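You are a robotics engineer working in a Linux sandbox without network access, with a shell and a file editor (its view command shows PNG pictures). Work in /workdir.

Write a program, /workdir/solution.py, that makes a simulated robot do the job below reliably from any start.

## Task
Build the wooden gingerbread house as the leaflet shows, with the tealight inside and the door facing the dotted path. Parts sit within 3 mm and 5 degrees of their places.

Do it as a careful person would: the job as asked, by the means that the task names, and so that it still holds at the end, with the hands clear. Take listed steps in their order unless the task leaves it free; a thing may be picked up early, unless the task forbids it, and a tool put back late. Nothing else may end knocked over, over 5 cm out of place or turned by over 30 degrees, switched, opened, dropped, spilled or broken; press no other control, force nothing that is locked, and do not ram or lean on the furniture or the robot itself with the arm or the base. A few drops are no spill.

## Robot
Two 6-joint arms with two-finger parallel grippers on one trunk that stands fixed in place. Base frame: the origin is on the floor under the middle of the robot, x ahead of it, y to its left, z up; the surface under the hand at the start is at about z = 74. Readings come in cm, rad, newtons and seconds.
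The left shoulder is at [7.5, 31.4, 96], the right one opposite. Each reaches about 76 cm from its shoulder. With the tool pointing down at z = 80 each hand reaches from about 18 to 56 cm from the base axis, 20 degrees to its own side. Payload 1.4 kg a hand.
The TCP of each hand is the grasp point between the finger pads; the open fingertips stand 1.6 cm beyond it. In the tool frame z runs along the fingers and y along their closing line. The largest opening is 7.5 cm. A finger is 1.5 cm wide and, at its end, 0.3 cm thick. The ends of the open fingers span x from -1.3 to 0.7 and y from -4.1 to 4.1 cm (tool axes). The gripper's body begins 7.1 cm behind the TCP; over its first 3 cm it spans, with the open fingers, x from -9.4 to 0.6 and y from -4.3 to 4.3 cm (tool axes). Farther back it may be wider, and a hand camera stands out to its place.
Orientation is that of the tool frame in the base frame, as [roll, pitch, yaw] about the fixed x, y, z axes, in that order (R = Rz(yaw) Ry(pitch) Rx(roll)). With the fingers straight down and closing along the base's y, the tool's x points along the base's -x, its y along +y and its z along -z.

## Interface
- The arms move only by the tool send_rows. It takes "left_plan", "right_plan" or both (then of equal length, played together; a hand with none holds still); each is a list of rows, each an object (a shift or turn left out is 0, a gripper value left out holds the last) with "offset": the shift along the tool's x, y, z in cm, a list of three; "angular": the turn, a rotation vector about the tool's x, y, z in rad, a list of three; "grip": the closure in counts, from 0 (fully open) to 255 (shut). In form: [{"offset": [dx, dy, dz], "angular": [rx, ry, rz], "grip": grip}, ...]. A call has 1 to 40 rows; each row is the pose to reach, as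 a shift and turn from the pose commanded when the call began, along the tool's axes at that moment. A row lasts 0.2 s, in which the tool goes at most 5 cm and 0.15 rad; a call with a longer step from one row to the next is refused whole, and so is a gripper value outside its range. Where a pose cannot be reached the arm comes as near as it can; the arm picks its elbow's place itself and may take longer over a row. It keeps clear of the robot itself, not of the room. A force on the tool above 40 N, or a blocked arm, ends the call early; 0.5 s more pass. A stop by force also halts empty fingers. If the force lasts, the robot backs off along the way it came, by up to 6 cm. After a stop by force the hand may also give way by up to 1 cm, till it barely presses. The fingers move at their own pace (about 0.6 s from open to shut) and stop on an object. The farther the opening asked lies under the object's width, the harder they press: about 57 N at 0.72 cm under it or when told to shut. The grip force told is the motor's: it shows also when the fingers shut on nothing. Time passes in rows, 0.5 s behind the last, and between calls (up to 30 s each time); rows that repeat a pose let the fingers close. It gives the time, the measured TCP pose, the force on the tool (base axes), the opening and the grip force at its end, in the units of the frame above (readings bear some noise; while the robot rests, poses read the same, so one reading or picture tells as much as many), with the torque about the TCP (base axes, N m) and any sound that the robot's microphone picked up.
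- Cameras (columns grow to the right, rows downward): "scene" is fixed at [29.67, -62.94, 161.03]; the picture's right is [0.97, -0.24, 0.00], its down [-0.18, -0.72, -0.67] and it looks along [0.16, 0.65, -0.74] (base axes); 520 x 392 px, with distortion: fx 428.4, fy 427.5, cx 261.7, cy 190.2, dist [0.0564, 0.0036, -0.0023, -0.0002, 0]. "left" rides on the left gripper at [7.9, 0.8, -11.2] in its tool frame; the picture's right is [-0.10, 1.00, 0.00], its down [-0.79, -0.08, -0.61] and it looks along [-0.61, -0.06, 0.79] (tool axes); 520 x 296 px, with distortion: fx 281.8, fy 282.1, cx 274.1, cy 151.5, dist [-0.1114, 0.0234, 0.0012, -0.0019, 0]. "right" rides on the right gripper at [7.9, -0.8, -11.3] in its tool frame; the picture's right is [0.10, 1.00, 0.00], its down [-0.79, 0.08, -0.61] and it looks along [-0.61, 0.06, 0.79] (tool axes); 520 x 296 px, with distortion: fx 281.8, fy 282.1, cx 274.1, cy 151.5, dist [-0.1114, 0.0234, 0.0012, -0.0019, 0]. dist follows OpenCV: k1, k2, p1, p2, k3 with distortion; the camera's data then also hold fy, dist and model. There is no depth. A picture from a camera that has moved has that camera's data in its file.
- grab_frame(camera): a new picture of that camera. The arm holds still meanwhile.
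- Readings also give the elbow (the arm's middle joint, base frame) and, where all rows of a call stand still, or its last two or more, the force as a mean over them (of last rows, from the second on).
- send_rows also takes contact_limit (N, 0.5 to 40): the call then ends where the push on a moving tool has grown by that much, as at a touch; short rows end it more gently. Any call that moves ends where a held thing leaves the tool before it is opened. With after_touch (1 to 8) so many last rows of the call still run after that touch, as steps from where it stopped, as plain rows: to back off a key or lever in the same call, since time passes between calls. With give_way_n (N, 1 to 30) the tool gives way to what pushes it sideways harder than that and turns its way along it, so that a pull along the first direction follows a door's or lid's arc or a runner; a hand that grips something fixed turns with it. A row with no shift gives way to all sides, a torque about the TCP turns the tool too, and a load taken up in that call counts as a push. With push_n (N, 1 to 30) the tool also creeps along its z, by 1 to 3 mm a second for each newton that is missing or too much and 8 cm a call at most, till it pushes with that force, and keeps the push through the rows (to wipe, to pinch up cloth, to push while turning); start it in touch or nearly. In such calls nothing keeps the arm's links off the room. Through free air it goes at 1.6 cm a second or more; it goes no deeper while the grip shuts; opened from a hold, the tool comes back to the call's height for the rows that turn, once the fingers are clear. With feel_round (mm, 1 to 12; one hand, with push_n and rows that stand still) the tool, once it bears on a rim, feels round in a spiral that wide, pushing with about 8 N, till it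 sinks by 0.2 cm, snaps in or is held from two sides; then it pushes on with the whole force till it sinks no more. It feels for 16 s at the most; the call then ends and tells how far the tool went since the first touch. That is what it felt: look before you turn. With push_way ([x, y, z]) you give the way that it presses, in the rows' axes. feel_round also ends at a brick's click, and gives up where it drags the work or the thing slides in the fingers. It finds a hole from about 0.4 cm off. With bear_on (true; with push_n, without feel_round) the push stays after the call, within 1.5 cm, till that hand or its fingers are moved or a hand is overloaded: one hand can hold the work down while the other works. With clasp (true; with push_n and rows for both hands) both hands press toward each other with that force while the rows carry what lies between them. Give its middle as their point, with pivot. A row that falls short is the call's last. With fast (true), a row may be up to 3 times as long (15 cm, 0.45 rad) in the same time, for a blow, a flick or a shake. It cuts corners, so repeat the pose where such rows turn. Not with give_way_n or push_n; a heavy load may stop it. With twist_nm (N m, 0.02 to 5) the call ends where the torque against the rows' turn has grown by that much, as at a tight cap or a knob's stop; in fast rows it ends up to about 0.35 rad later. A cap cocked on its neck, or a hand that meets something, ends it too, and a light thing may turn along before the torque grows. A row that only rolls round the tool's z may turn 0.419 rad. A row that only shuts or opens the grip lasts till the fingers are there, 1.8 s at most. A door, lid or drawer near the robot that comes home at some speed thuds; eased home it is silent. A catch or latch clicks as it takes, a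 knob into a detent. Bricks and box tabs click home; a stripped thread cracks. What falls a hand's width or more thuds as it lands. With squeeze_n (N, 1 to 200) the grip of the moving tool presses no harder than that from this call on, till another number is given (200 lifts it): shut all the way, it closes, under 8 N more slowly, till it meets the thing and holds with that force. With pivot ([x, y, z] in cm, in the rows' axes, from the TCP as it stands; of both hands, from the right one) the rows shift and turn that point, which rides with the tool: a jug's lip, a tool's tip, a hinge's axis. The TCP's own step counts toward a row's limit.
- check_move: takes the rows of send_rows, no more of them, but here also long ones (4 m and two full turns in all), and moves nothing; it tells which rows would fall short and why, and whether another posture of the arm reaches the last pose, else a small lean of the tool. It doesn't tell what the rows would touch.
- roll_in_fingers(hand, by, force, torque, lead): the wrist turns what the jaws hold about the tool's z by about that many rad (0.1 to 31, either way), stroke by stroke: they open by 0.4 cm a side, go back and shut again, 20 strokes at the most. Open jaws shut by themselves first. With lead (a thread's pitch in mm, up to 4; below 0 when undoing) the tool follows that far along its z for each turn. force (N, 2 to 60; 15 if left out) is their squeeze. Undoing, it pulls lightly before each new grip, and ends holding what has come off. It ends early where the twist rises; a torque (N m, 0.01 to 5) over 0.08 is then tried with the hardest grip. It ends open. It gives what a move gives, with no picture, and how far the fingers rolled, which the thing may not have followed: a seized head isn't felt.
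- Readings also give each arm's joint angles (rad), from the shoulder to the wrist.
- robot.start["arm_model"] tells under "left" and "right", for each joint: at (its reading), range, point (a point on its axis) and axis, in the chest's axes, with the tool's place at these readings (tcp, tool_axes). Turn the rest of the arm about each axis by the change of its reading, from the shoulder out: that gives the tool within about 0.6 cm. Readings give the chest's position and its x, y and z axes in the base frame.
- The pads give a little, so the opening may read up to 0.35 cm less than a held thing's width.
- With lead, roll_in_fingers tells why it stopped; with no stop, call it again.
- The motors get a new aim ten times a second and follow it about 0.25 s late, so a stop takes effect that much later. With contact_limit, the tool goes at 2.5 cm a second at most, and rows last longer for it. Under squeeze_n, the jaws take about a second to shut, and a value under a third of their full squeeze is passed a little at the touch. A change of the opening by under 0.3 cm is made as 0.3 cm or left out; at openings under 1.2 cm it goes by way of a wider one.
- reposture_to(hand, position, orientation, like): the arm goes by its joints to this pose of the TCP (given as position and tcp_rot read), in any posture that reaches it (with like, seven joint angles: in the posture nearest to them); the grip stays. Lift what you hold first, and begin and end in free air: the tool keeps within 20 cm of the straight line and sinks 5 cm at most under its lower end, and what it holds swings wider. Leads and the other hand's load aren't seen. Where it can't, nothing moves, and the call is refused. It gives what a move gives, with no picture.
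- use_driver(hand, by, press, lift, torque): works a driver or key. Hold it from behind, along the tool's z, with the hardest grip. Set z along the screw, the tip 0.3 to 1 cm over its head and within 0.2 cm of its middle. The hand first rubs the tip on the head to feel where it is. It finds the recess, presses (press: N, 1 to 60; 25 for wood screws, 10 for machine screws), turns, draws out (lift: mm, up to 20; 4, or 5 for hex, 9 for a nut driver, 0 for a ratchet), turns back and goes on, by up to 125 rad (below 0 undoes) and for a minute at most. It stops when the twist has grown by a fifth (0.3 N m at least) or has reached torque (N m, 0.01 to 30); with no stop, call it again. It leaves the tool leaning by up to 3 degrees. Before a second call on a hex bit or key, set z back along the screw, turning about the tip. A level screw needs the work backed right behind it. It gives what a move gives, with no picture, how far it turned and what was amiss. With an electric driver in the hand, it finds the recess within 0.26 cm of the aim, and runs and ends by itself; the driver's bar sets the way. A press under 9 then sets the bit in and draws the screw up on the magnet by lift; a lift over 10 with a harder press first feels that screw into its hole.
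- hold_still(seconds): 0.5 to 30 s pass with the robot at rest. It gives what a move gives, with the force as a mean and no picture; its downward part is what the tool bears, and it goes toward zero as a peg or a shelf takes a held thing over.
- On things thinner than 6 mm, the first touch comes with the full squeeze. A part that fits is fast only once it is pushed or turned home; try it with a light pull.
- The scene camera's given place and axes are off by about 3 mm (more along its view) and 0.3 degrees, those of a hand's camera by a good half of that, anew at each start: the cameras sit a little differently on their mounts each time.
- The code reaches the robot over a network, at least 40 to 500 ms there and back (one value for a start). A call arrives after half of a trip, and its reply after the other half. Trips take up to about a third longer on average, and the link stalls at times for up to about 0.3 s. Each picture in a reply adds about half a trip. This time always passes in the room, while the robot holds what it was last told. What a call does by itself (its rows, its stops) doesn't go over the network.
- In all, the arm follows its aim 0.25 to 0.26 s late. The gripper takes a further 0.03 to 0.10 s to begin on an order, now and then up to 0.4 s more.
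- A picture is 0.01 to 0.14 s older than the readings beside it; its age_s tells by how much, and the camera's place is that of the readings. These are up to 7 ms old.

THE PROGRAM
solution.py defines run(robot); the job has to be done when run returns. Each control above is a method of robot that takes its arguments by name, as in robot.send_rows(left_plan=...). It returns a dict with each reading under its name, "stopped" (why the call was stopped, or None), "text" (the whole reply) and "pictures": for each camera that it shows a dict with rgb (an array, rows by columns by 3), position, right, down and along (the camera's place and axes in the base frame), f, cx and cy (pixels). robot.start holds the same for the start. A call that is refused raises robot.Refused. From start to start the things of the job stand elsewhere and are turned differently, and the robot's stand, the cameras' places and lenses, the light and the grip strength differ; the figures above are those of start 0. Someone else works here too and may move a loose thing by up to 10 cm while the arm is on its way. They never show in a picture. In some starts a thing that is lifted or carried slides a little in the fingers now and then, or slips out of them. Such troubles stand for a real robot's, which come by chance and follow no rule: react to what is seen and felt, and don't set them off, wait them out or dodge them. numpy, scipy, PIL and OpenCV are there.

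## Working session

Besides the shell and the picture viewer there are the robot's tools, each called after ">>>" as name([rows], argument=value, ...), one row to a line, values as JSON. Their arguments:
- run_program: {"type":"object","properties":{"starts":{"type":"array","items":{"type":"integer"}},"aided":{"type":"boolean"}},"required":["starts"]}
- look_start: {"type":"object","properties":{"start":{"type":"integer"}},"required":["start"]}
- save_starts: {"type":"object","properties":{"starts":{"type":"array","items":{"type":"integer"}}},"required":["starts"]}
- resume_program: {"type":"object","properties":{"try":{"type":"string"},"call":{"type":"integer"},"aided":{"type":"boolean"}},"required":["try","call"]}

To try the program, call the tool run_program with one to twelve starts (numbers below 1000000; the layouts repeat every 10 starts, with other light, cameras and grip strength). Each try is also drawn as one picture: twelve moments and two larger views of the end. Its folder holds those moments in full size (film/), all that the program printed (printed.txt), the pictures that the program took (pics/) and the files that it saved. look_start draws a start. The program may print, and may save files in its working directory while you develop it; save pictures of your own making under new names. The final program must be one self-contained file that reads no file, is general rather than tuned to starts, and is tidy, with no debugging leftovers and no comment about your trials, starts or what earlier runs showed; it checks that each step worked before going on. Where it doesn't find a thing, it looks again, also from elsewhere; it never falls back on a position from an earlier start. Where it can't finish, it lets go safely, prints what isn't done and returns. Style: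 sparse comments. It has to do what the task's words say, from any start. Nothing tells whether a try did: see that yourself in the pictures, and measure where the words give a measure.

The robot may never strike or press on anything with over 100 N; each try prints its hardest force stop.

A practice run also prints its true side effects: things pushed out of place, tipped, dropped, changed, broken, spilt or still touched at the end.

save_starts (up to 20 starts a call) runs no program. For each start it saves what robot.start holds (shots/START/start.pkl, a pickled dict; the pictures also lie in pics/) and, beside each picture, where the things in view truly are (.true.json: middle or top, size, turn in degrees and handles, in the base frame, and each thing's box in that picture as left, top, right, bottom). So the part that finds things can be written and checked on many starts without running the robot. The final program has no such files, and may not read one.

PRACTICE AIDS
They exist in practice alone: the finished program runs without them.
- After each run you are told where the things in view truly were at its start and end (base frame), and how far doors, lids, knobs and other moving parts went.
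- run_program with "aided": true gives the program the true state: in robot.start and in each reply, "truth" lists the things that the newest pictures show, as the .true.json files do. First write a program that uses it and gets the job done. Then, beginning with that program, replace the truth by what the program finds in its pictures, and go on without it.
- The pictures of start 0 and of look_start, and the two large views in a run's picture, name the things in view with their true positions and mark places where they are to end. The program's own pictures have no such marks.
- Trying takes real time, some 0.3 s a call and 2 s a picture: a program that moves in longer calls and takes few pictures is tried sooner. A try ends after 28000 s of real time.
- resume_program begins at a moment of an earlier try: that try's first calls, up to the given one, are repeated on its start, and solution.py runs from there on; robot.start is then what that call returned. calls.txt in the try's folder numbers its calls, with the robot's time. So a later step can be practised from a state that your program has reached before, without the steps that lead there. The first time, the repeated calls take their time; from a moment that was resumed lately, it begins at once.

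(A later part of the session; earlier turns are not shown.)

View /workdir/my/a.png

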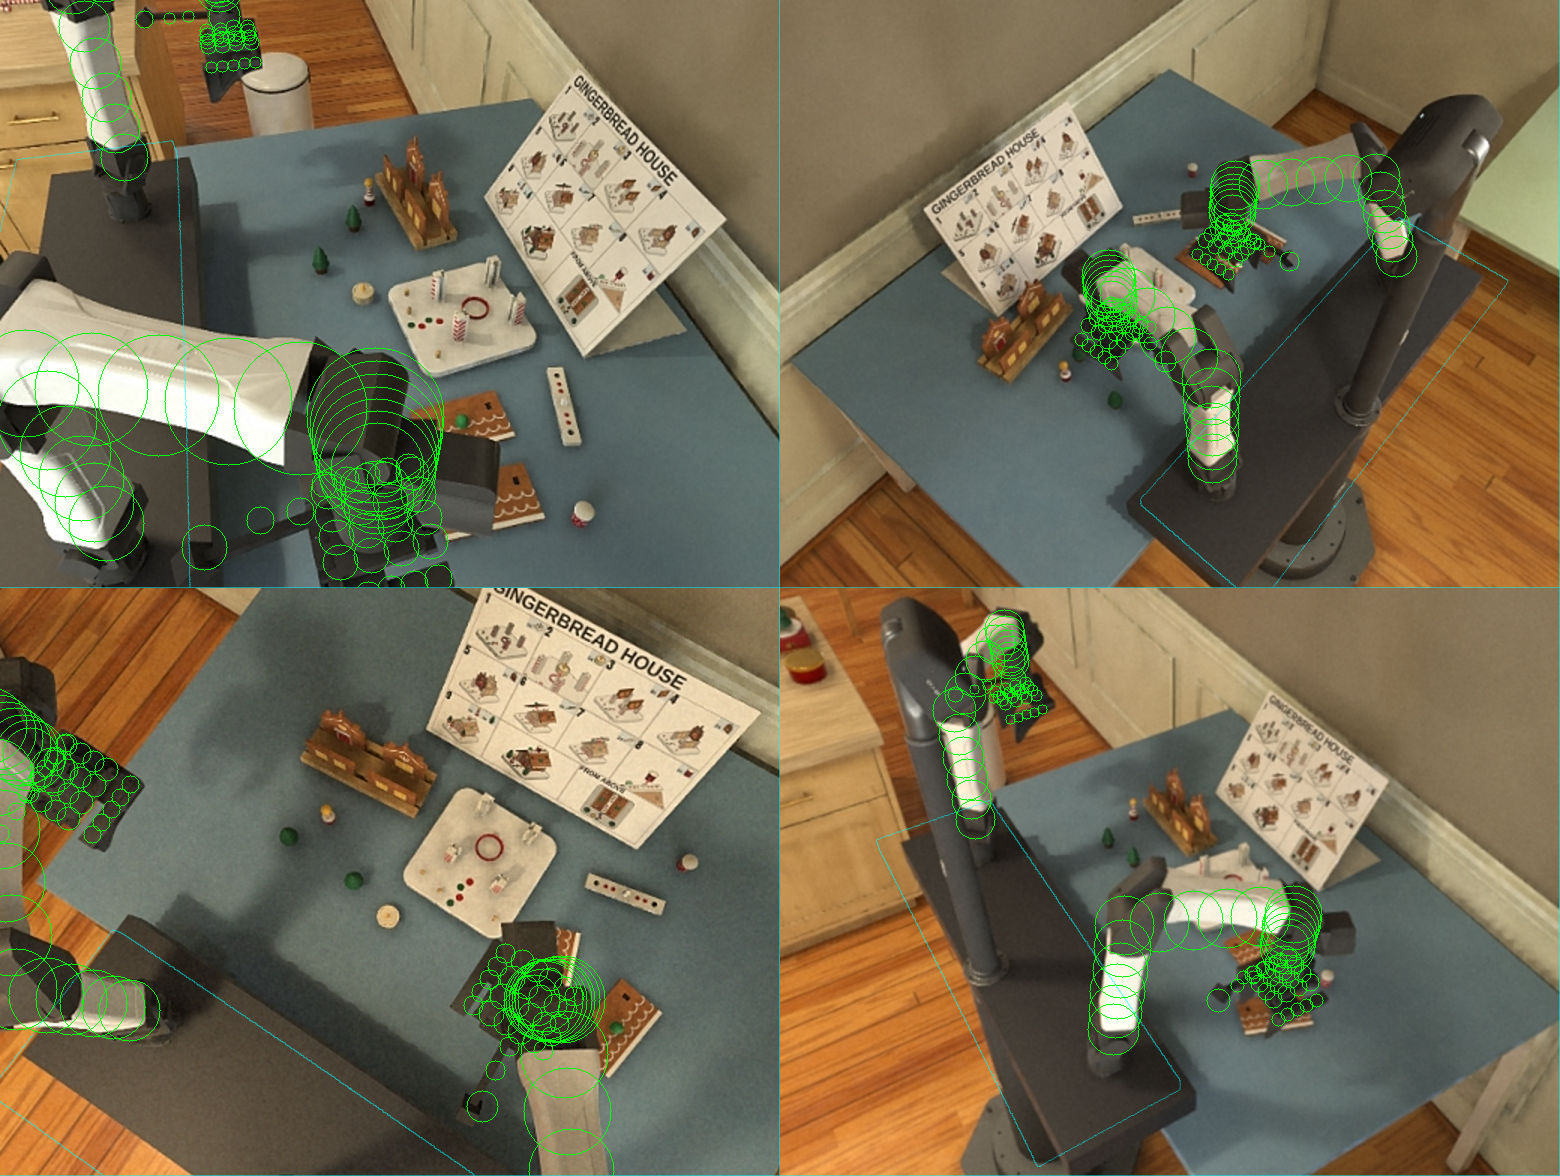

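```bash
cd /workdir; wc -l src/*.py my/*.py; cat src/a_geom.py src/b_render.py
```

```text
   66 src/a_geom.py
  150 src/b_render.py
  146 src/c_models.py
  207 src/d_fit.py
   77 src/e_kin.py
  175 src/f_arm.py
  114 src/g_plan.py
   18 my/crop.py
   64 my/dev.py
  110 my/dev_old.py
    5 my/flip.py
   30 my/geo.py
   44 my/kin.py
   44 my/models0.py
   92 my/models1.py
   13 my/mont.py
   17 my/plot.py
    9 my/showlog.py
   18 my/x2.py
   53 my/x3.py
   24 my/x4.py
   27 my/x5.py
   33 my/x6.py
   57 my/xlib.py
 1593 total
import itertools

import cv2
import numpy as np
from scipy.spatial import ConvexHull
from scipy.spatial.transform import Rotation

# Lengths are in cm; a pose is a 4 x 4 matrix.
DEG = np.pi / 180
EX, EY, EZ = np.eye(3)
norm = np.linalg.norm


def unit(v):
    return np.asarray(v, float) / norm(v)


def skew(v):
    return np.array([[0, -v[2], v[1]], [v[2], 0, -v[0]], [-v[1], v[0], 0]])


def turn(vector):
    return cv2.Rodrigues(np.asarray(vector, float))[0]


def turn_of(R):
    return Rotation.from_matrix(R[:3, :3]).as_rotvec()


def pose(R=np.eye(3), p=(0, 0, 0)):
    T = np.eye(4)
    T[:3, :3], T[:3, 3] = R, p
    return T


def shift(x=0, y=0, z=0):
    return pose(p=(x, y, z))


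def spin(axis, degrees):
    return pose(turn(np.multiply(axis, degrees * DEG)))


def inv(T):
    return pose(T[:3, :3].T, -T[:3, :3].T @ T[:3, 3])


def apply(T, points):
    return np.asarray(points) @ T[:3, :3].T + T[:3, 3]


def gap(A, B):
    """Shift and turn, in base axes, that lead from pose B to pose A."""
    return np.r_[A[:3, 3] - B[:3, 3], turn_of(A[:3, :3] @ B[:3, :3].T)]


def nudged(T, step):
    return pose(turn(step[3:]) @ T[:3, :3], T[:3, 3] + step[:3])


def heading(T):
    return np.arctan2(T[1, 0], T[0, 0]) / DEG


def lean(T):
    return np.arccos(np.clip(T[2, 2], -1, 1)) / DEG


# ---------------------------------------------------------------- drawing known shapes

class Block:
    """The convex hull of some points."""

    def __init__(self, points, colour, paint=(), hole=None):
        hull = ConvexHull(np.array(points, float))
        planes = hull.equations[np.unique(hull.equations.round(4), axis=0, return_index=True)[1]]
        self.corners, self.normals, self.offsets = hull.points[hull.vertices], planes[:, :3], -planes[:, 3]
        self.colour, self.paint, self.hole = colour, paint, hole

    def cast(self, origin, R, rays):
        room = self.offsets - self.normals @ origin
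        front = room < 0
        if not front.any():
            return np.zeros(0, int), np.zeros(0), np.zeros((0, 3))
        near = (self.normals @ R / room[:, None]).astype(np.float32)
        entry = near[front] @ rays
        first = entry.min(0)
        hit = np.flatnonzero(first > np.maximum((near[~front] @ rays).max(0), 1e-4))
        return hit, 1 / first[hit], self.normals[front][entry[:, hit].argmin(0)]

    def distance(self, points):
        return (points @ self.normals.T - self.offsets).max(-1)


class Turned:
    """A cone, cylinder or ball about an upright axis: radius squared = a + b z + c z z."""

    def __init__(self, z0, z1, r0, r1, colour, paint=(), hole=None, at=(0, 0), belly=None):
        heights = [z0, (z0 + z1) / 2, z1]
        radii = np.array([r0, belly or (r0 + r1) / 2, r1])
        self.square, self.span = np.polyfit(heights, radii ** 2, 2), (z0, z1)
        self.centre, r = np.array([*at, 0.]), radii.max()
        self.corners = self.centre + list(itertools.product((-r, r), (-r, r), self.span))
        self.colour, self.paint, self.hole = colour, paint, hole

    def cast(self, origin, R, rays):
        (c, b, a), (z0, z1) = self.square, self.span
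        (x, y, z), (dx, dy, dz) = origin - self.centre, R @ rays
        A = dx * dx + dy * dy - c * dz * dz
        B = x * dx + y * dy - (c * z + b / 2) * dz
        with np.errstate(all='ignore'):
            side = (-B - np.sqrt(B * B - A * (x * x + y * y - a - b * z - c * z * z))) / A
            height = z + side * dz
            side[~((height >= z0) & (height <= z1) & (side > 0))] = np.inf
            end = z1 if z > z1 else z0
            cap = (end - z) / dz
            inside = (x + cap * dx) ** 2 + (y + cap * dy) ** 2 <= a + b * end + c * end * end
            cap[~(inside & (cap > 0) & (not z0 < z < z1))] = np.inf
        hit = np.flatnonzero(np.minimum(side, cap) < np.inf)
        depth, flat = np.minimum(side, cap)[hit], (cap < side)[hit]
        normal = np.c_[x + depth * dx[hit], y + depth * dy[hit], -b / 2 - c * (z + depth * dz[hit])]
        normal[flat] = EZ if z > z1 else -EZ
        return hit, depth, normal / (norm(normal, axis=1)[:, None] + 1e-9)

    def distance(self, points):
        x, y, z = np.moveaxis(points - self.centre, -1, 0)
        level = np.clip(z, *self.span)
        radial = np.hypot(x, y) - np.sqrt(np.maximum(np.polyval(self.square, level), 0))
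        return np.maximum(radial, np.maximum(z - self.span[1], self.span[0] - z))


def box(x, y, z, colour, **more):
    return Block(list(itertools.product(x, y, z)), colour, **more)


def ball(z, r, colour, **more):
    return Turned(z - r, z + r, 0, 0, colour, belly=r, **more)


class Lens:
    FINE = 2
    known = {}

    def __init__(self, picture):
        self.size = picture['rgb'].shape[:2]
        self.K = np.array([[picture['f'], 0, picture['cx']], [0, picture['fy'], picture['cy']], [0, 0, 1]])
        self.dist = np.array(picture['dist'], float)
        # Scattered sample points keep straight edges from snapping to the pixel grid.
        grid = np.mgrid[:self.size[0] * self.FINE, :self.size[1] * self.FINE][::-1]
        spots = (grid + .5 + np.random.default_rng(0).uniform(-.5, .5, grid.shape)) / self.FINE - .5
        self.grid = self.rays(spots.reshape(2, -1).T).T.reshape(3, *grid.shape[1:]).astype(np.float32)

    @classmethod
    def of(cls, picture):
        key = (picture['f'], picture['cx'], picture['cy'], *picture['dist'])
        if key not in cls.known:
            cls.known[key] = cls(picture)
        return cls.known[key]

    def rays(self, pixels):
        flat = cv2.undistortPoints(np.reshape(pixels, (-1, 1, 2)).astype(float), self.K, self.dist)[:, 0]
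        return np.c_[flat, np.ones(len(flat))]

    def pixels(self, points):
        depth = np.maximum(points[..., 2], .05)
        x, y = np.clip(points[..., 0] / depth, -1.6, 1.6), np.clip(points[..., 1] / depth, -1.2, 1.2)
        k1, k2, p1, p2 = self.dist[:4]
        r = x * x + y * y
        gain = 1 + k1 * r + k2 * r * r
        u = x * gain + 2 * p1 * x * y + p2 * (r + 2 * x * x)
        v = y * gain + 2 * p2 * x * y + p1 * (r + 2 * y * y)
        return np.stack([self.K[0, 0] * u + self.K[0, 2], self.K[1, 1] * v + self.K[1, 2]], -1)

    def window(self, points, margin):
        """Rows and columns of the fine grid that hold these points."""
        spots = (self.pixels(points) + .5) * self.FINE
        limit = np.array(self.size[::-1]) * self.FINE
        (x0, y0), (x1, y1) = np.clip([spots.min(0) - margin, spots.max(0) + margin], 0, limit).astype(int)
        return (y0, y1, x0, x1) if points[:, 2].max() > .5 else (0, 0, 0, 0)


def draw(lens, camera, bodies, window=None):
    """Colour, depth and body number on the lens's fine grid; bodies are (solids, pose)."""
    shape = lens.grid.shape[1:]
    colour, depth = np.empty((*shape, 3), np.float32), np.full(shape, 1e3, np.float32)
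    colour[:] = CLOTH
    owner = np.full(shape, -1, np.int16)
    top, bottom, left, right = window or (0, shape[0], 0, shape[1])
    for number, (solids, T) in enumerate(bodies):
        eye = inv(T) @ camera
        origin, R = eye[:3, 3], eye[:3, :3]
        for solid in solids:
            y0, y1, x0, x1 = lens.window((solid.corners - origin) @ R, 6)
            y0, y1, x0, x1 = max(y0, top), min(y1, bottom), max(x0, left), min(x1, right)
            if y1 <= y0 or x1 <= x0:
                continue
            rays = lens.grid[:, y0:y1, x0:x1].reshape(3, -1)
            hit, far, normal = solid.cast(origin, R, rays)
            at = (y0 + hit // (x1 - x0)) * shape[1] + x0 + hit % (x1 - x0)
            seen = far < depth.ravel()[at]
            hit, far, at, shade = hit[seen], far[seen], at[seen], .76 + .24 * (normal @ T[2, :3])[seen]
            tint = np.tile(np.float32(solid.colour), (len(hit), 1))
            if solid.paint or solid.hole:
                way = R @ rays[:, hit]
                spot = (origin[:, None] + way * far).astype(np.float32)
                for covers, dye in solid.paint:
                    tint[covers(*spot)] = dye
                if solid.hole:
                    inside, dye = solid.hole
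                    back = np.where(way[2] < 0, solid.corners[:, 2].min(), solid.corners[:, 2].max())
                    mouth = inside(*spot[:2])
                    tint[mouth] = dye
                    keep = ~(mouth & inside(*(spot + way * (back - spot[2]) / way[2])[:2]))
                    far, at, shade, tint = far[keep], at[keep], shade[keep], tint[keep]
            colour.reshape(-1, 3)[at], depth.ravel()[at], owner.ravel()[at] = tint * shade[:, None], far, number
    return colour, depth, owner
```

```bash
cd /workdir; cat src/c_models.py
```

```text
# ---------------------------------------------------------------- the kit and the hand
# Each shape stands on z = 0. The house's origin lies under the ring, with y toward its back.

CLOTH, SNOW, ICING, DARK = (82, 100, 106), (190, 178, 160), (200, 190, 172), (52, 50, 48)
RED, GREEN, YELLOW, BROWN, WOOD = (130, 25, 24), (35, 68, 41), (200, 153, 48), (126, 74, 38), (155, 118, 70)
FLOOR, HALF_WIDTH, HALF_LENGTH, APEX, SLOPE = 1.6, 4.5, 5., 10.6, 40
FIR_PEGS, LAMP_PEG = [(7.1, -9.9), (-7.1, -9.9)], (-3, -11)
SIDES = (1, -1)


def stroke(x, z, a, b, r):
    (ax, az), (dx, dz) = a, np.subtract(b, a)
    t = np.clip(((x - ax) * dx + (z - az) * dz) / (dx * dx + dz * dz), 0, 1)
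    return np.hypot(x - ax - t * dx, z - az - t * dz) < r


def disc(height, r, dye):
    return lambda x, y, z: np.hypot(x, z - height) < r, dye


def bands(heights, half, dye):
    return lambda x, y, z: (abs(z[:, None] - heights) < half).any(1), dye


def windows(cx, cz, hx, hz, frame):
    def panes(x, y, z):
        u, v = abs(abs(x) - cx), abs(z - cz)
        return (np.minimum(u, v) > .075) & (u < hx - frame) & (v < hz - frame)

    return [(lambda x, y, z: (abs(abs(x) - cx) < hx) & (abs(z - cz) < hz), ICING), (panes, YELLOW)]


def plate(outline, **more):
    return Block([(x, y, z) for x, z in outline for y in (-.3, .3)], BROWN, **more)


def post(sx, sy):
    def stripes(x, y, z):
        end, side = sy * y > 5.93, sx * x > 5.42
        u = np.where(end, -sy * (x - sx * 4.765), sx * (y - sy * 5.265))
        return (end | side) & (abs(u) < .6) & (abs(z - 4.365) < 2.715) & ((z - .626 * u - .34) % 1.104 < .52)

    def upright(x, y, **more):
        return box(np.multiply(x, sx), np.multiply(y, sy), (FLOOR, 7.6), SNOW, **more)

    return [upright((4.1, 5.43), (4.6, 5.94), paint=[(stripes, RED)]), upright((3.6, 4.1), (5.4, 5.93)),
            upright((4.9, 5.42), (4.1, 4.6)), upright((3.6, 4.1), (4.1, 4.6))]


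def base_shape():
    def dots(cx, cy):
        return lambda x, y, z: np.hypot(x - cx, abs(y - cy) - 1.6) < .63

    slab = [(sx * (7.5 + r * np.cos(a)), sy * (7.75 + r * np.sin(a)) - 2.75, z)
            for sx in SIDES for sy in SIDES for a in np.linspace(0, np.pi / 2, 5)
            for r, z in ((2.28, 0), (2.52, .25), (2.52, FLOOR - .16), (2.36, FLOOR))]
    return [Block(slab, SNOW, [(dots(.4, -8.4), RED), (dots(-.4, -10), GREEN)]),
            Turned(FLOOR, 2.15, 2.34, 2.34, RED, hole=(lambda x, y: np.hypot(x, y) < 2, (92, 18, 17))),
            *(Turned(FLOOR, 2.85, .39, .39, (175, 135, 80), at=at) for at in (*FIR_PEGS, LAMP_PEG)),
            *(solid for sx in SIDES for sy in SIDES for solid in post(sx, sy))]


def gable_shape(paint):
    def tab(half, length):
        return [(side * u, 0, v) for side in SIDES
                for u, v in ((half, -.2), (half, length - .3), (.58 * half, length))]

    icing = (lambda x, y, z: stroke(abs(x), z, (0, 9.68), (3.22, 7), .14), ICING)
    tabs = [apply(shift(z=APEX), tab(.29, 1.7))]
    tabs += [apply(shift(z=APEX) @ spin(EY, side * SLOPE) @ shift(side * 2.88), tab(.475, 1.1)) for side in SIDES]
    return [plate([(-4.05, 0), (4.05, 0), (4.05, 7.2), (0, APEX), (-4.05, 7.2)], paint=[icing] + paint),
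            *(plate(points[:, ::2]) for points in tabs)]


def snowflake(x, y, z):
    spot = z - 7 + 1j * x
    spot = abs(spot) * np.exp(1j * abs((np.angle(spot) + np.pi / 6) % (np.pi / 3) - np.pi / 6))
    return stroke(spot.real, spot.imag, (0, 0), (.97, 0), .07) | stroke(spot.real, spot.imag, (.55, 0), (.8, .25), .07)


def arch(r, dye):
    return lambda x, y, z: (np.hypot(x, np.maximum(z - 3.35, 0)) < r) & (z > .3), dye


def scallops(x, y, z):
    u = np.where(x > 1.4, x - 1.71, x + .1)
    return (z > .59) & ((u > -.05) & (abs(np.hypot(u, y % 1.725 - .8625) - .8625) < .1) | (x > 3.33))


DOOR = [disc(7, .82, ICING), disc(7, .56, YELLOW), arch(1.45, ICING), arch(1.15, RED),
        disc(3.27, .74, (60, 60, 35)), disc(3.27, .35, RED)]
KNOB, FLAME = (50, 110, 55), (205, 140, 50)
SHAPES = {
    'base': base_shape(),
    'holder': [box((-11.2, 11.2), (-4.2, 4.2), (0, .8), (70, 50, 25)),
               *(box((-11.2, 11.2), y, (0, 2.2), WOOD) for y in ((-4.22, -2.85), (-1.97, 1.97), (2.85, 4.22)))],
    'tealight': [Turned(0, 1.7, 1.87, 1.88, (180, 160, 118)), Turned(1.7, 2.22, .31, .4, FLAME),
                 Turned(2.22, 3.6, .4, .03, FLAME, belly=.25)],
    'side wall': [box((-4.55, 4.55), (-.3, .3), (0, 6.2), BROWN, paint=windows(1.77, 3.26, 1.11, 1.39, .26))],
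    'window gable': gable_shape(windows(0, 3.37, 1.71, 1.52, .24) + [(snowflake, ICING)]),
    'door gable': gable_shape(DOOR) + [box((-1.57, 1.57), (-.6, .6), (5.05, 5.33), ICING)],
    'roof panel': [box((-4.1, 4.1), (-6.9, 6.9), (0, .6), BROWN, paint=[(scallops, ICING)],
                       hole=(lambda x, y: (abs(x + 1.7) < .565) & (abs(abs(y) - 5) < .35), (40, 26, 18))),
                   Turned(.6, 1.6, .94, .91, KNOB), Turned(1.6, 2.4, .91, 0, KNOB, belly=.78)],
    'ridge bar': [box((-1.2, 1.2), (-6.6, 6.6), (0, 1.05), SNOW,
                      hole=(lambda x, y: np.hypot(x, abs(y) - 5) < .45, (90, 78, 55))),
                  Turned(1.05, 2.35, .48, .48, SNOW), Turned(2.35, 2.5, .48, .36, SNOW),
                  *(Turned(1.05, 1.33, .36, 0, RED, at=(0, y), belly=.29) for y in (-3.4, -2.1, 2.1, 3.4))],
    'chimney': [Turned(0, 2.58, 1.09, 1.09, RED, paint=[bands((.63, 1.33, 2.03), .1, (185, 150, 135))]),
                Turned(2.58, 2.95, 1.27, 1.29, SNOW), Turned(2.95, 3.3, 1.29, .48, SNOW, belly=1.04)],
    'fir': [Turned(0, 1.73, 1.12, 1.05, (50, 32, 20)), Turned(1.73, 3.21, 1.6, .77, GREEN),
            Turned(3.21, 4.65, 1.3, .52, GREEN), Turned(4.65, 6.2, .9, .03, GREEN)],
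    'lamp post': [Turned(0, 1.6, 1.07, 1.07, (105, 20, 24)), Turned(1.6, 2.05, 1.11, .61, SNOW),
                  Turned(2.05, 5, .61, .61, SNOW, paint=[bands((2.5, 3.3, 4.1), .135, RED)]),
                  ball(5.33, .87, YELLOW)],
}


def finger_shape(side):
    sections = [(1.6, -.65, .55, 0, .29, .29), (-1.03, -2.87, .53, .06, .77, .6), (-4.6, -6.15, .56, .55, 2.23, 1.5)]
    rings = [[(back, side * inner, z), (front, side * inner, z), (front, side * outer, z), (back, side * heel, z)]
             for z, back, front, inner, outer, heel in sections]
    return [Block(rings[0] + rings[1], DARK), Block(rings[1] + rings[2], DARK)]


FINGERS = [finger_shape(side) for side in SIDES]
WRIST = [box((-9.4, .7), (-4.3, 4.3), (-10, -7.1), DARK), Turned(-20, -10, 2.9, 2.9, DARK, at=(-4.4, 0))]
KNUCKLES = [[box((-9.4, .6), (0, side * 2.3), (-7.1, -4.6), DARK)] for side in SIDES]


def hand_balls(width, lens):
    """Centres and radii of balls that fill the hand, in the tool's axes."""
    balls = [(x, y, -8.5, 1.6) for x in np.linspace(-8, -.8, 4) for y in np.linspace(-2.9, 2.9, 4)]
    balls += [(-4.4, 0, -12, 3.1), (-4.4, 0, -16.6, 3.6), (1.5, 0, -12.5, 1.2), (4.5, 0, -12.5, 1.2)]
    balls += [(*apply(lens, (0, 0, -1.2)), 1.9)]
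    for side in SIDES:
        balls += [(x, side * (width / 2 + 1.15), -5.8, 1.3) for x in np.linspace(-8.2, -.6, 5)]
        for z in (1.44, 1.05, .55, -.1, -.8, -1.6, -2.4, -3.2, -4):
            back, inner, outer = (np.interp(z, (-4.6, -1.03, 1.6), column)
                                  for column in ((-6.15, -2.87, -.65), (.55, .06, 0), (2.23, .77, .29)))
            r = (outer - inner) / 2
            count = int((.55 - back - 2 * r) / max(1.8 * r, .5)) + 2
            balls += [(x, side * (width / 2 + inner + r), z, r) for x in np.linspace(back + r, .55 - r, count)]
    return np.array(balls)
```

```bash
cd /workdir; cat src/d_fit.py src/e_kin.py
```

```text
# ---------------------------------------------------------------- fitting shapes to pictures

OPPONENT = np.float32([[.5, 1.1, .6], [.5, -1.1, .6], [.5, 0, -1.2]]) / np.float32(SNOW)[:, None]
PROFILE = np.arange(-3, 3.1, .5)


class Frame:
    """A pose that may be known only roughly."""

    def __init__(self, T, spread=None):
        self.T = T
        self.loosen(spread)

    def loosen(self, spread):
        """Spread is in the frame's own axes: six sizes in cm and degrees, a covariance, or none."""
        if np.ndim(spread) == 1:
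            spread = np.diag(np.multiply(spread, [1, 1, 1, DEG, DEG, DEG]) ** 2)
        self.prior, self.cover, self.stiff = self.T, spread, None if spread is None else np.linalg.inv(spread)

    def moved(self):
        off = inv(self.prior) @ self.T
        return np.r_[off[:3, 3], turn_of(off)]


def placed(chain):
    T = np.eye(4)
    for frame in chain:
        T = T @ frame.T
    return T


class Body:
    """Solids at the end of a chain of frames; one that isn't tracked only hides others."""

    def __init__(self, solids, *chain, tracked=True):
        self.solids, self.chain, self.tracked = solids, chain, tracked
        self.edges = self.matched = 0

    @property
    def T(self):
        return placed(self.chain)

    @property
    def share(self):
        return self.matched / max(self.edges, 1)

    def corners(self):
        return apply(self.T, np.vstack([solid.corners for solid in self.solids]))


def balanced(rgb):
    """The picture with the table cloth brought to its known colour."""
    rgb = rgb.astype(np.float32)
    small = cv2.resize(rgb, None, fx=.25, fy=.25, interpolation=cv2.INTER_AREA).reshape(-1, 3)
    red, green, blue = small.T
    cloth = small[(blue > 1.02 * red) & (green > 1.08 * red) & (blue > .85 * green) & (green > 45)]
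    if len(cloth) < 150:
        return rgb
    return rgb * (np.float32(CLOTH) / np.median(cloth[cloth[:, 1] >= np.median(cloth[:, 1])], axis=0))


class View:
    def __init__(self, picture, *chain):
        self.lens, self.chain, self.rgb = Lens.of(picture), chain, balanced(picture['rgb'])
        self.tones, self.blur = self.rgb @ OPPONENT, .9

    @property
    def T(self):
        return placed(self.chain)

    def pixels(self, points):
        return self.lens.pixels(apply(inv(self.T), points))


def sampled(image, spots):
    spots = spots.astype(np.float32)
    return cv2.remap(image, spots[..., 0], spots[..., 1], cv2.INTER_LINEAR, borderMode=cv2.BORDER_REPLICATE)


class Edges:
    """The colour edges that the tracked bodies should show in a view, each with its profile."""

    def __init__(self, view, bodies, most=350):
        self.view, self.bodies, fine, camera = view, bodies, Lens.FINE, view.T
        corners = np.vstack([body.corners() for body in bodies if body.tracked])
        window = y0, y1, x0, x1 = view.lens.window(apply(inv(camera), corners), 16)
        self.owner = np.zeros(0, int)
        if min(y1 - y0, x1 - x0) < 24:
            return
        drawn = draw(view.lens, camera, [(body.solids, body.T) for body in bodies], window)
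        colour, depth, owner = (layer[y0:y1, x0:x1] for layer in drawn)
        tones = cv2.transform(colour, OPPONENT.T)
        soft = cv2.GaussianBlur(tones, (0, 0), view.blur * fine)

        size = np.ones((1, 3), np.float32)
        steps = [cv2.transform(cv2.absdiff(tones[:-1, :-1], other), size) > .42
                 for other in (tones[1:, :-1], tones[:-1, 1:])]
        row, col = np.nonzero((steps[0] | steps[1])[7:-7, 7:-7])
        row, col = row + 7, col + 7
        down = steps[0][row, col]
        nearer = depth[row + down, col + ~down] < depth[row, col]
        front = row + (down & nearer), col + (~down & nearer)
        tracked = np.array([body.tracked for body in bodies] + [False])
        cells = (row // 4 * 1000 + col // 4) * len(tracked) + owner[front]
        keep = np.random.default_rng(0).permutation(np.unique(cells, return_index=True)[1])
        keep = keep[tracked[owner[front][keep]]]
        keep = np.concatenate([keep[owner[front][keep] == n][:most] for n in range(len(bodies))])
        if not len(keep):
            return
        spot = np.c_[col + ~down / 2, row + down / 2][keep]
        far, owner = depth[front][keep], owner[front][keep]

        around = spot[:, None] + np.array(list(itertools.product((-2, 0, 2), repeat=2)))
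        gx, gy = (sampled(soft, around + e) - sampled(soft, around - e) for e in np.eye(2))
        a, b = (gx * gx - gy * gy).sum((1, 2)), 2 * (gx * gy).sum((1, 2))
        angle = np.arctan2(b, a) / 2
        normal = np.c_[np.cos(angle), np.sin(angle)]
        profile = sampled(soft, spot[:, None] + fine * PROFILE[:, None] * normal[:, None])
        profile -= profile.mean(1, keepdims=True)
        strength = norm(profile, axis=(1, 2))
        good = (np.hypot(a, b) > .7 * (gx * gx + gy * gy).sum((1, 2))) & (strength > .3)
        if not good.any():
            return
        self.owner, self.normal, self.strength = owner[good], normal[good], strength[good]
        self.profile = profile[good] / self.strength[:, None, None]
        self.spot = (spot[good] + (x0, y0) + .5) / fine - .5
        self.local = apply(camera, view.lens.rays(self.spot) * far[good, None])
        for n in np.unique(self.owner):
            self.local[self.owner == n] = apply(inv(bodies[n].T), self.local[self.owner == n])

    def points(self):
        poses = np.array([body.T for body in self.bodies])[self.owner]
        return np.einsum('nij,nj->ni', poses[:, :3, :3], self.local) + poses[:, :3, 3]

    def match(self, reach):
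        """Looks along each edge's normal, up to reach pixels, for its profile."""
        here = self.view.pixels(self.points())
        moves = np.arange(-reach, reach + .1, .5)
        line = np.arange(PROFILE[0] - reach, PROFILE[-1] + reach + .1, .5)
        strip = sampled(self.view.tones, here[:, None] + line[:, None] * self.normal[:, None])
        pieces = np.lib.stride_tricks.sliding_window_view(strip, len(PROFILE), axis=1)
        overlap = np.einsum('nmcp,npc->nm', pieces, self.profile)
        power = np.einsum('nmcp,nmcp->nm', pieces, pieces) - (pieces.sum(3) ** 2).sum(2) / len(PROFILE)
        alike = overlap / np.sqrt(np.maximum(power, 0) + (.15 * self.strength[:, None]) ** 2)
        score = alike * np.clip(overlap / self.strength[:, None] / .5, 0, 1) - .15 * (moves / reach) ** 2
        index, best = np.arange(len(here)), np.clip(score.argmax(1), 1, len(moves) - 2)
        before, peak, after = (alike[index, best + k] for k in (-1, 0, 1))
        move = moves[best] + .25 * np.clip((after - before) / np.maximum(2 * peak - before - after, 1e-4), -2, 2)
        self.goal = here + move[:, None] * self.normal
        inside = ((self.goal > 2) & (self.goal < np.array(self.view.lens.size[::-1]) - 3)).all(1)
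        self.weight = np.clip((score[index, best] - .55) / .3, 0, 1) * np.minimum(self.strength, 1.2) * inside

    def misses(self):
        return ((self.view.pixels(self.points()) - self.goal) * self.normal).sum(1)

    def slopes(self, frames):
        """How each edge moves in the picture as each frame shifts and turns in its own axes."""
        points = self.points()
        here = self.view.pixels(points)
        pull = np.stack([((self.view.pixels(points + .01 * e) - here) * self.normal).sum(1) / .01
                         for e in np.eye(3)], 1)
        J = np.zeros((len(points), len(frames), 6))
        chains = [(self.view.chain, -1, slice(None))]
        chains += [(self.bodies[n].chain, 1, self.owner == n) for n in np.unique(self.owner)]
        for chain, sign, mine in chains:
            for k, frame in enumerate(chain):
                if frame in frames:
                    T = placed(chain[:k + 1])
                    both = np.c_[pull[mine] @ T[:3, :3], np.cross(points[mine] - T[:3, 3], pull[mine]) @ T[:3, :3]]
                    J[mine, frames.index(frame)] += sign * both
        return J.reshape(len(points), -1)


def fit(views, bodies, rounds=((8, 5), (4, 2.5), (2,))):
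    """Moves the loose frames till the bodies' edges lie on those of the pictures."""
    frames = list(dict.fromkeys(f for item in views + bodies for f in item.chain if f.stiff is not None))
    sets = []
    for reaches in rounds:
        sets = [edges for edges in (Edges(view, bodies) for view in views) if len(edges.owner)]
        for reach in reaches:
            for edges in sets:
                edges.match(reach)
            for scale in (.5 * reach, .25 * reach, .2 * reach):
                settle(frames, sets, scale)
    for n, body in enumerate(bodies):
        body.edges = sum((edges.owner == n).sum() for edges in sets)
        body.matched = sum(((edges.owner == n) & (edges.weight > .1) & (abs(edges.misses()) < 1)).sum()
                           for edges in sets)
    return sets


def settle(frames, sets, scale):
    H, g = np.zeros((6 * len(frames),) * 2), np.zeros(6 * len(frames))
    for k, frame in enumerate(frames):
        mine = slice(6 * k, 6 * k + 6)
        H[mine, mine], g[mine] = frame.stiff, frame.stiff @ frame.moved()
    for edges in sets:
        miss, J = edges.misses(), edges.slopes(frames)
        # Neighbouring edge points err together, so each counts for little.
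        weight = edges.weight / (1 + (miss / scale) ** 2) / (1 + scale) ** 2
        H += J.T @ (J * weight[:, None])
        g += J.T @ (miss * weight)
    cover = np.linalg.inv(H)
    for k, (frame, step) in enumerate(zip(frames, (-cover @ g).reshape(-1, 6))):
        frame.T, frame.cover = frame.T @ pose(turn(step[3:]), step[:3]), cover[6 * k:6 * k + 6, 6 * k:6 * k + 6]


# ---------------------------------------------------------------- the arms' geometry

JOINTS = [0, 1, 3, 4, 5, 6]
SQUARE = np.array([0, 0, 1, 1, 1, 0]) * np.pi / 2
DOWN = np.diag([-1., 1, -1])


def about(axis, angle):
    K, angle = skew(axis), np.asarray(angle)[..., None, None]
    return np.eye(3) + np.sin(angle) * K + (1 - np.cos(angle)) * (K @ K)


def aimed(yaw=0, pitch=0, roll=0, twist=0):
    """A hand that points down, then leans ahead by pitch and to its left by roll."""
    return spin(EZ, yaw) @ spin(EY, -pitch) @ spin(EX, roll) @ spin(EZ, twist) @ pose(DOWN)


class Linkage:
    """Both ways between joint angles and tool poses, for whole arrays of them."""

    def __init__(self, start, side):
        model = start['arm_model'][side]
        T = pose(np.transpose(start['chest axes']), start['chest position'])
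        points, axes = [], []
        for k, angle in zip(JOINTS, SQUARE):
            point, axis = np.array(model['point'][k]), unit(model['axis'][k])
            points.append(apply(T, point))
            axes.append(T[:3, :3] @ axis)
            R = turn(axis * (angle - model['at'][k]))
            T = T @ pose(R, point - R @ point)
        flat = np.array([1, 0, 1])
        self.range = np.array(model['range'])[JOINTS]
        self.sign = np.sign([axes[0][2], axes[4][0], axes[5][2]])
        self.foot = points[0]
        wrist = np.array([points[5][0], points[3][1], points[4][2]])
        self.links = np.diff([*points[:4], wrist], axis=0) * flat
        self.hand = DOWN @ (apply(T, model['tcp']) - wrist) * flat

    def frames(self, q):
        """The places of foot, shoulder, elbow, wrist and hand joint, and the links' turns."""
        q = np.moveaxis(np.asarray(q) - SQUARE, -1, 0)
        swing = about(EZ, self.sign[0] * q[0])
        turns = [swing] + [swing @ about(EY, angle) for angle in np.cumsum(q[1:4], axis=0)]
        steps = [R @ link for R, link in zip(turns, self.links)]
        places = self.foot + np.cumsum([0 * steps[0]] + steps, axis=0)
        turns.append(turns[-1] @ about(EX, self.sign[1] * q[4]))
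        turns.append(turns[-1] @ about(EZ, self.sign[2] * q[5]) @ DOWN)
        return places, turns

    def tool(self, q):
        places, turns = self.frames(q)
        T = np.zeros(turns[-1].shape[:-2] + (4, 4))
        T[..., :3, :3], T[..., :3, 3], T[..., 3, 3] = turns[-1], places[-1] + turns[-1] @ self.hand, 1
        return T

    def joints(self, T):
        """Elbow up; not a number where the pose is too far."""
        R = T[..., :3, :3]
        wrist = T[..., :3, 3] - R @ self.hand - self.foot
        swing = np.arctan2(wrist[..., 1], wrist[..., 0])
        M = about(EZ, -swing) @ R @ DOWN
        pitch = np.arctan2(M[..., 0, 2], M[..., 2, 2])
        roll, twist = -np.arcsin(np.clip(M[..., 1, 2], -1, 1)), np.arctan2(M[..., 1, 0], M[..., 1, 1])
        first, upper, fore, last = self.links[:, 2] + 1j * self.links[:, 0]
        span = wrist[..., 2] + 1j * np.hypot(wrist[..., 0], wrist[..., 1]) - first - last * np.exp(1j * pitch)
        with np.errstate(invalid='ignore'):
            bend = np.arccos((abs(span) ** 2 - abs(upper) ** 2 - abs(fore) ** 2) / (2 * abs(upper * fore)))
            elbow = bend - np.angle(fore / upper)
            shoulder = np.angle(span / (upper + fore * np.exp(1j * elbow)))
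        q = [self.sign[0] * swing, shoulder, elbow, pitch - shoulder - elbow, self.sign[1] * roll, self.sign[2] * twist]
        return np.stack(q, -1) + SQUARE

    def slopes(self, q):
        T = self.tool(q)
        return np.transpose([gap(moved, T) / 1e-4 for moved in self.tool(q + 1e-4 * np.eye(6))])
```

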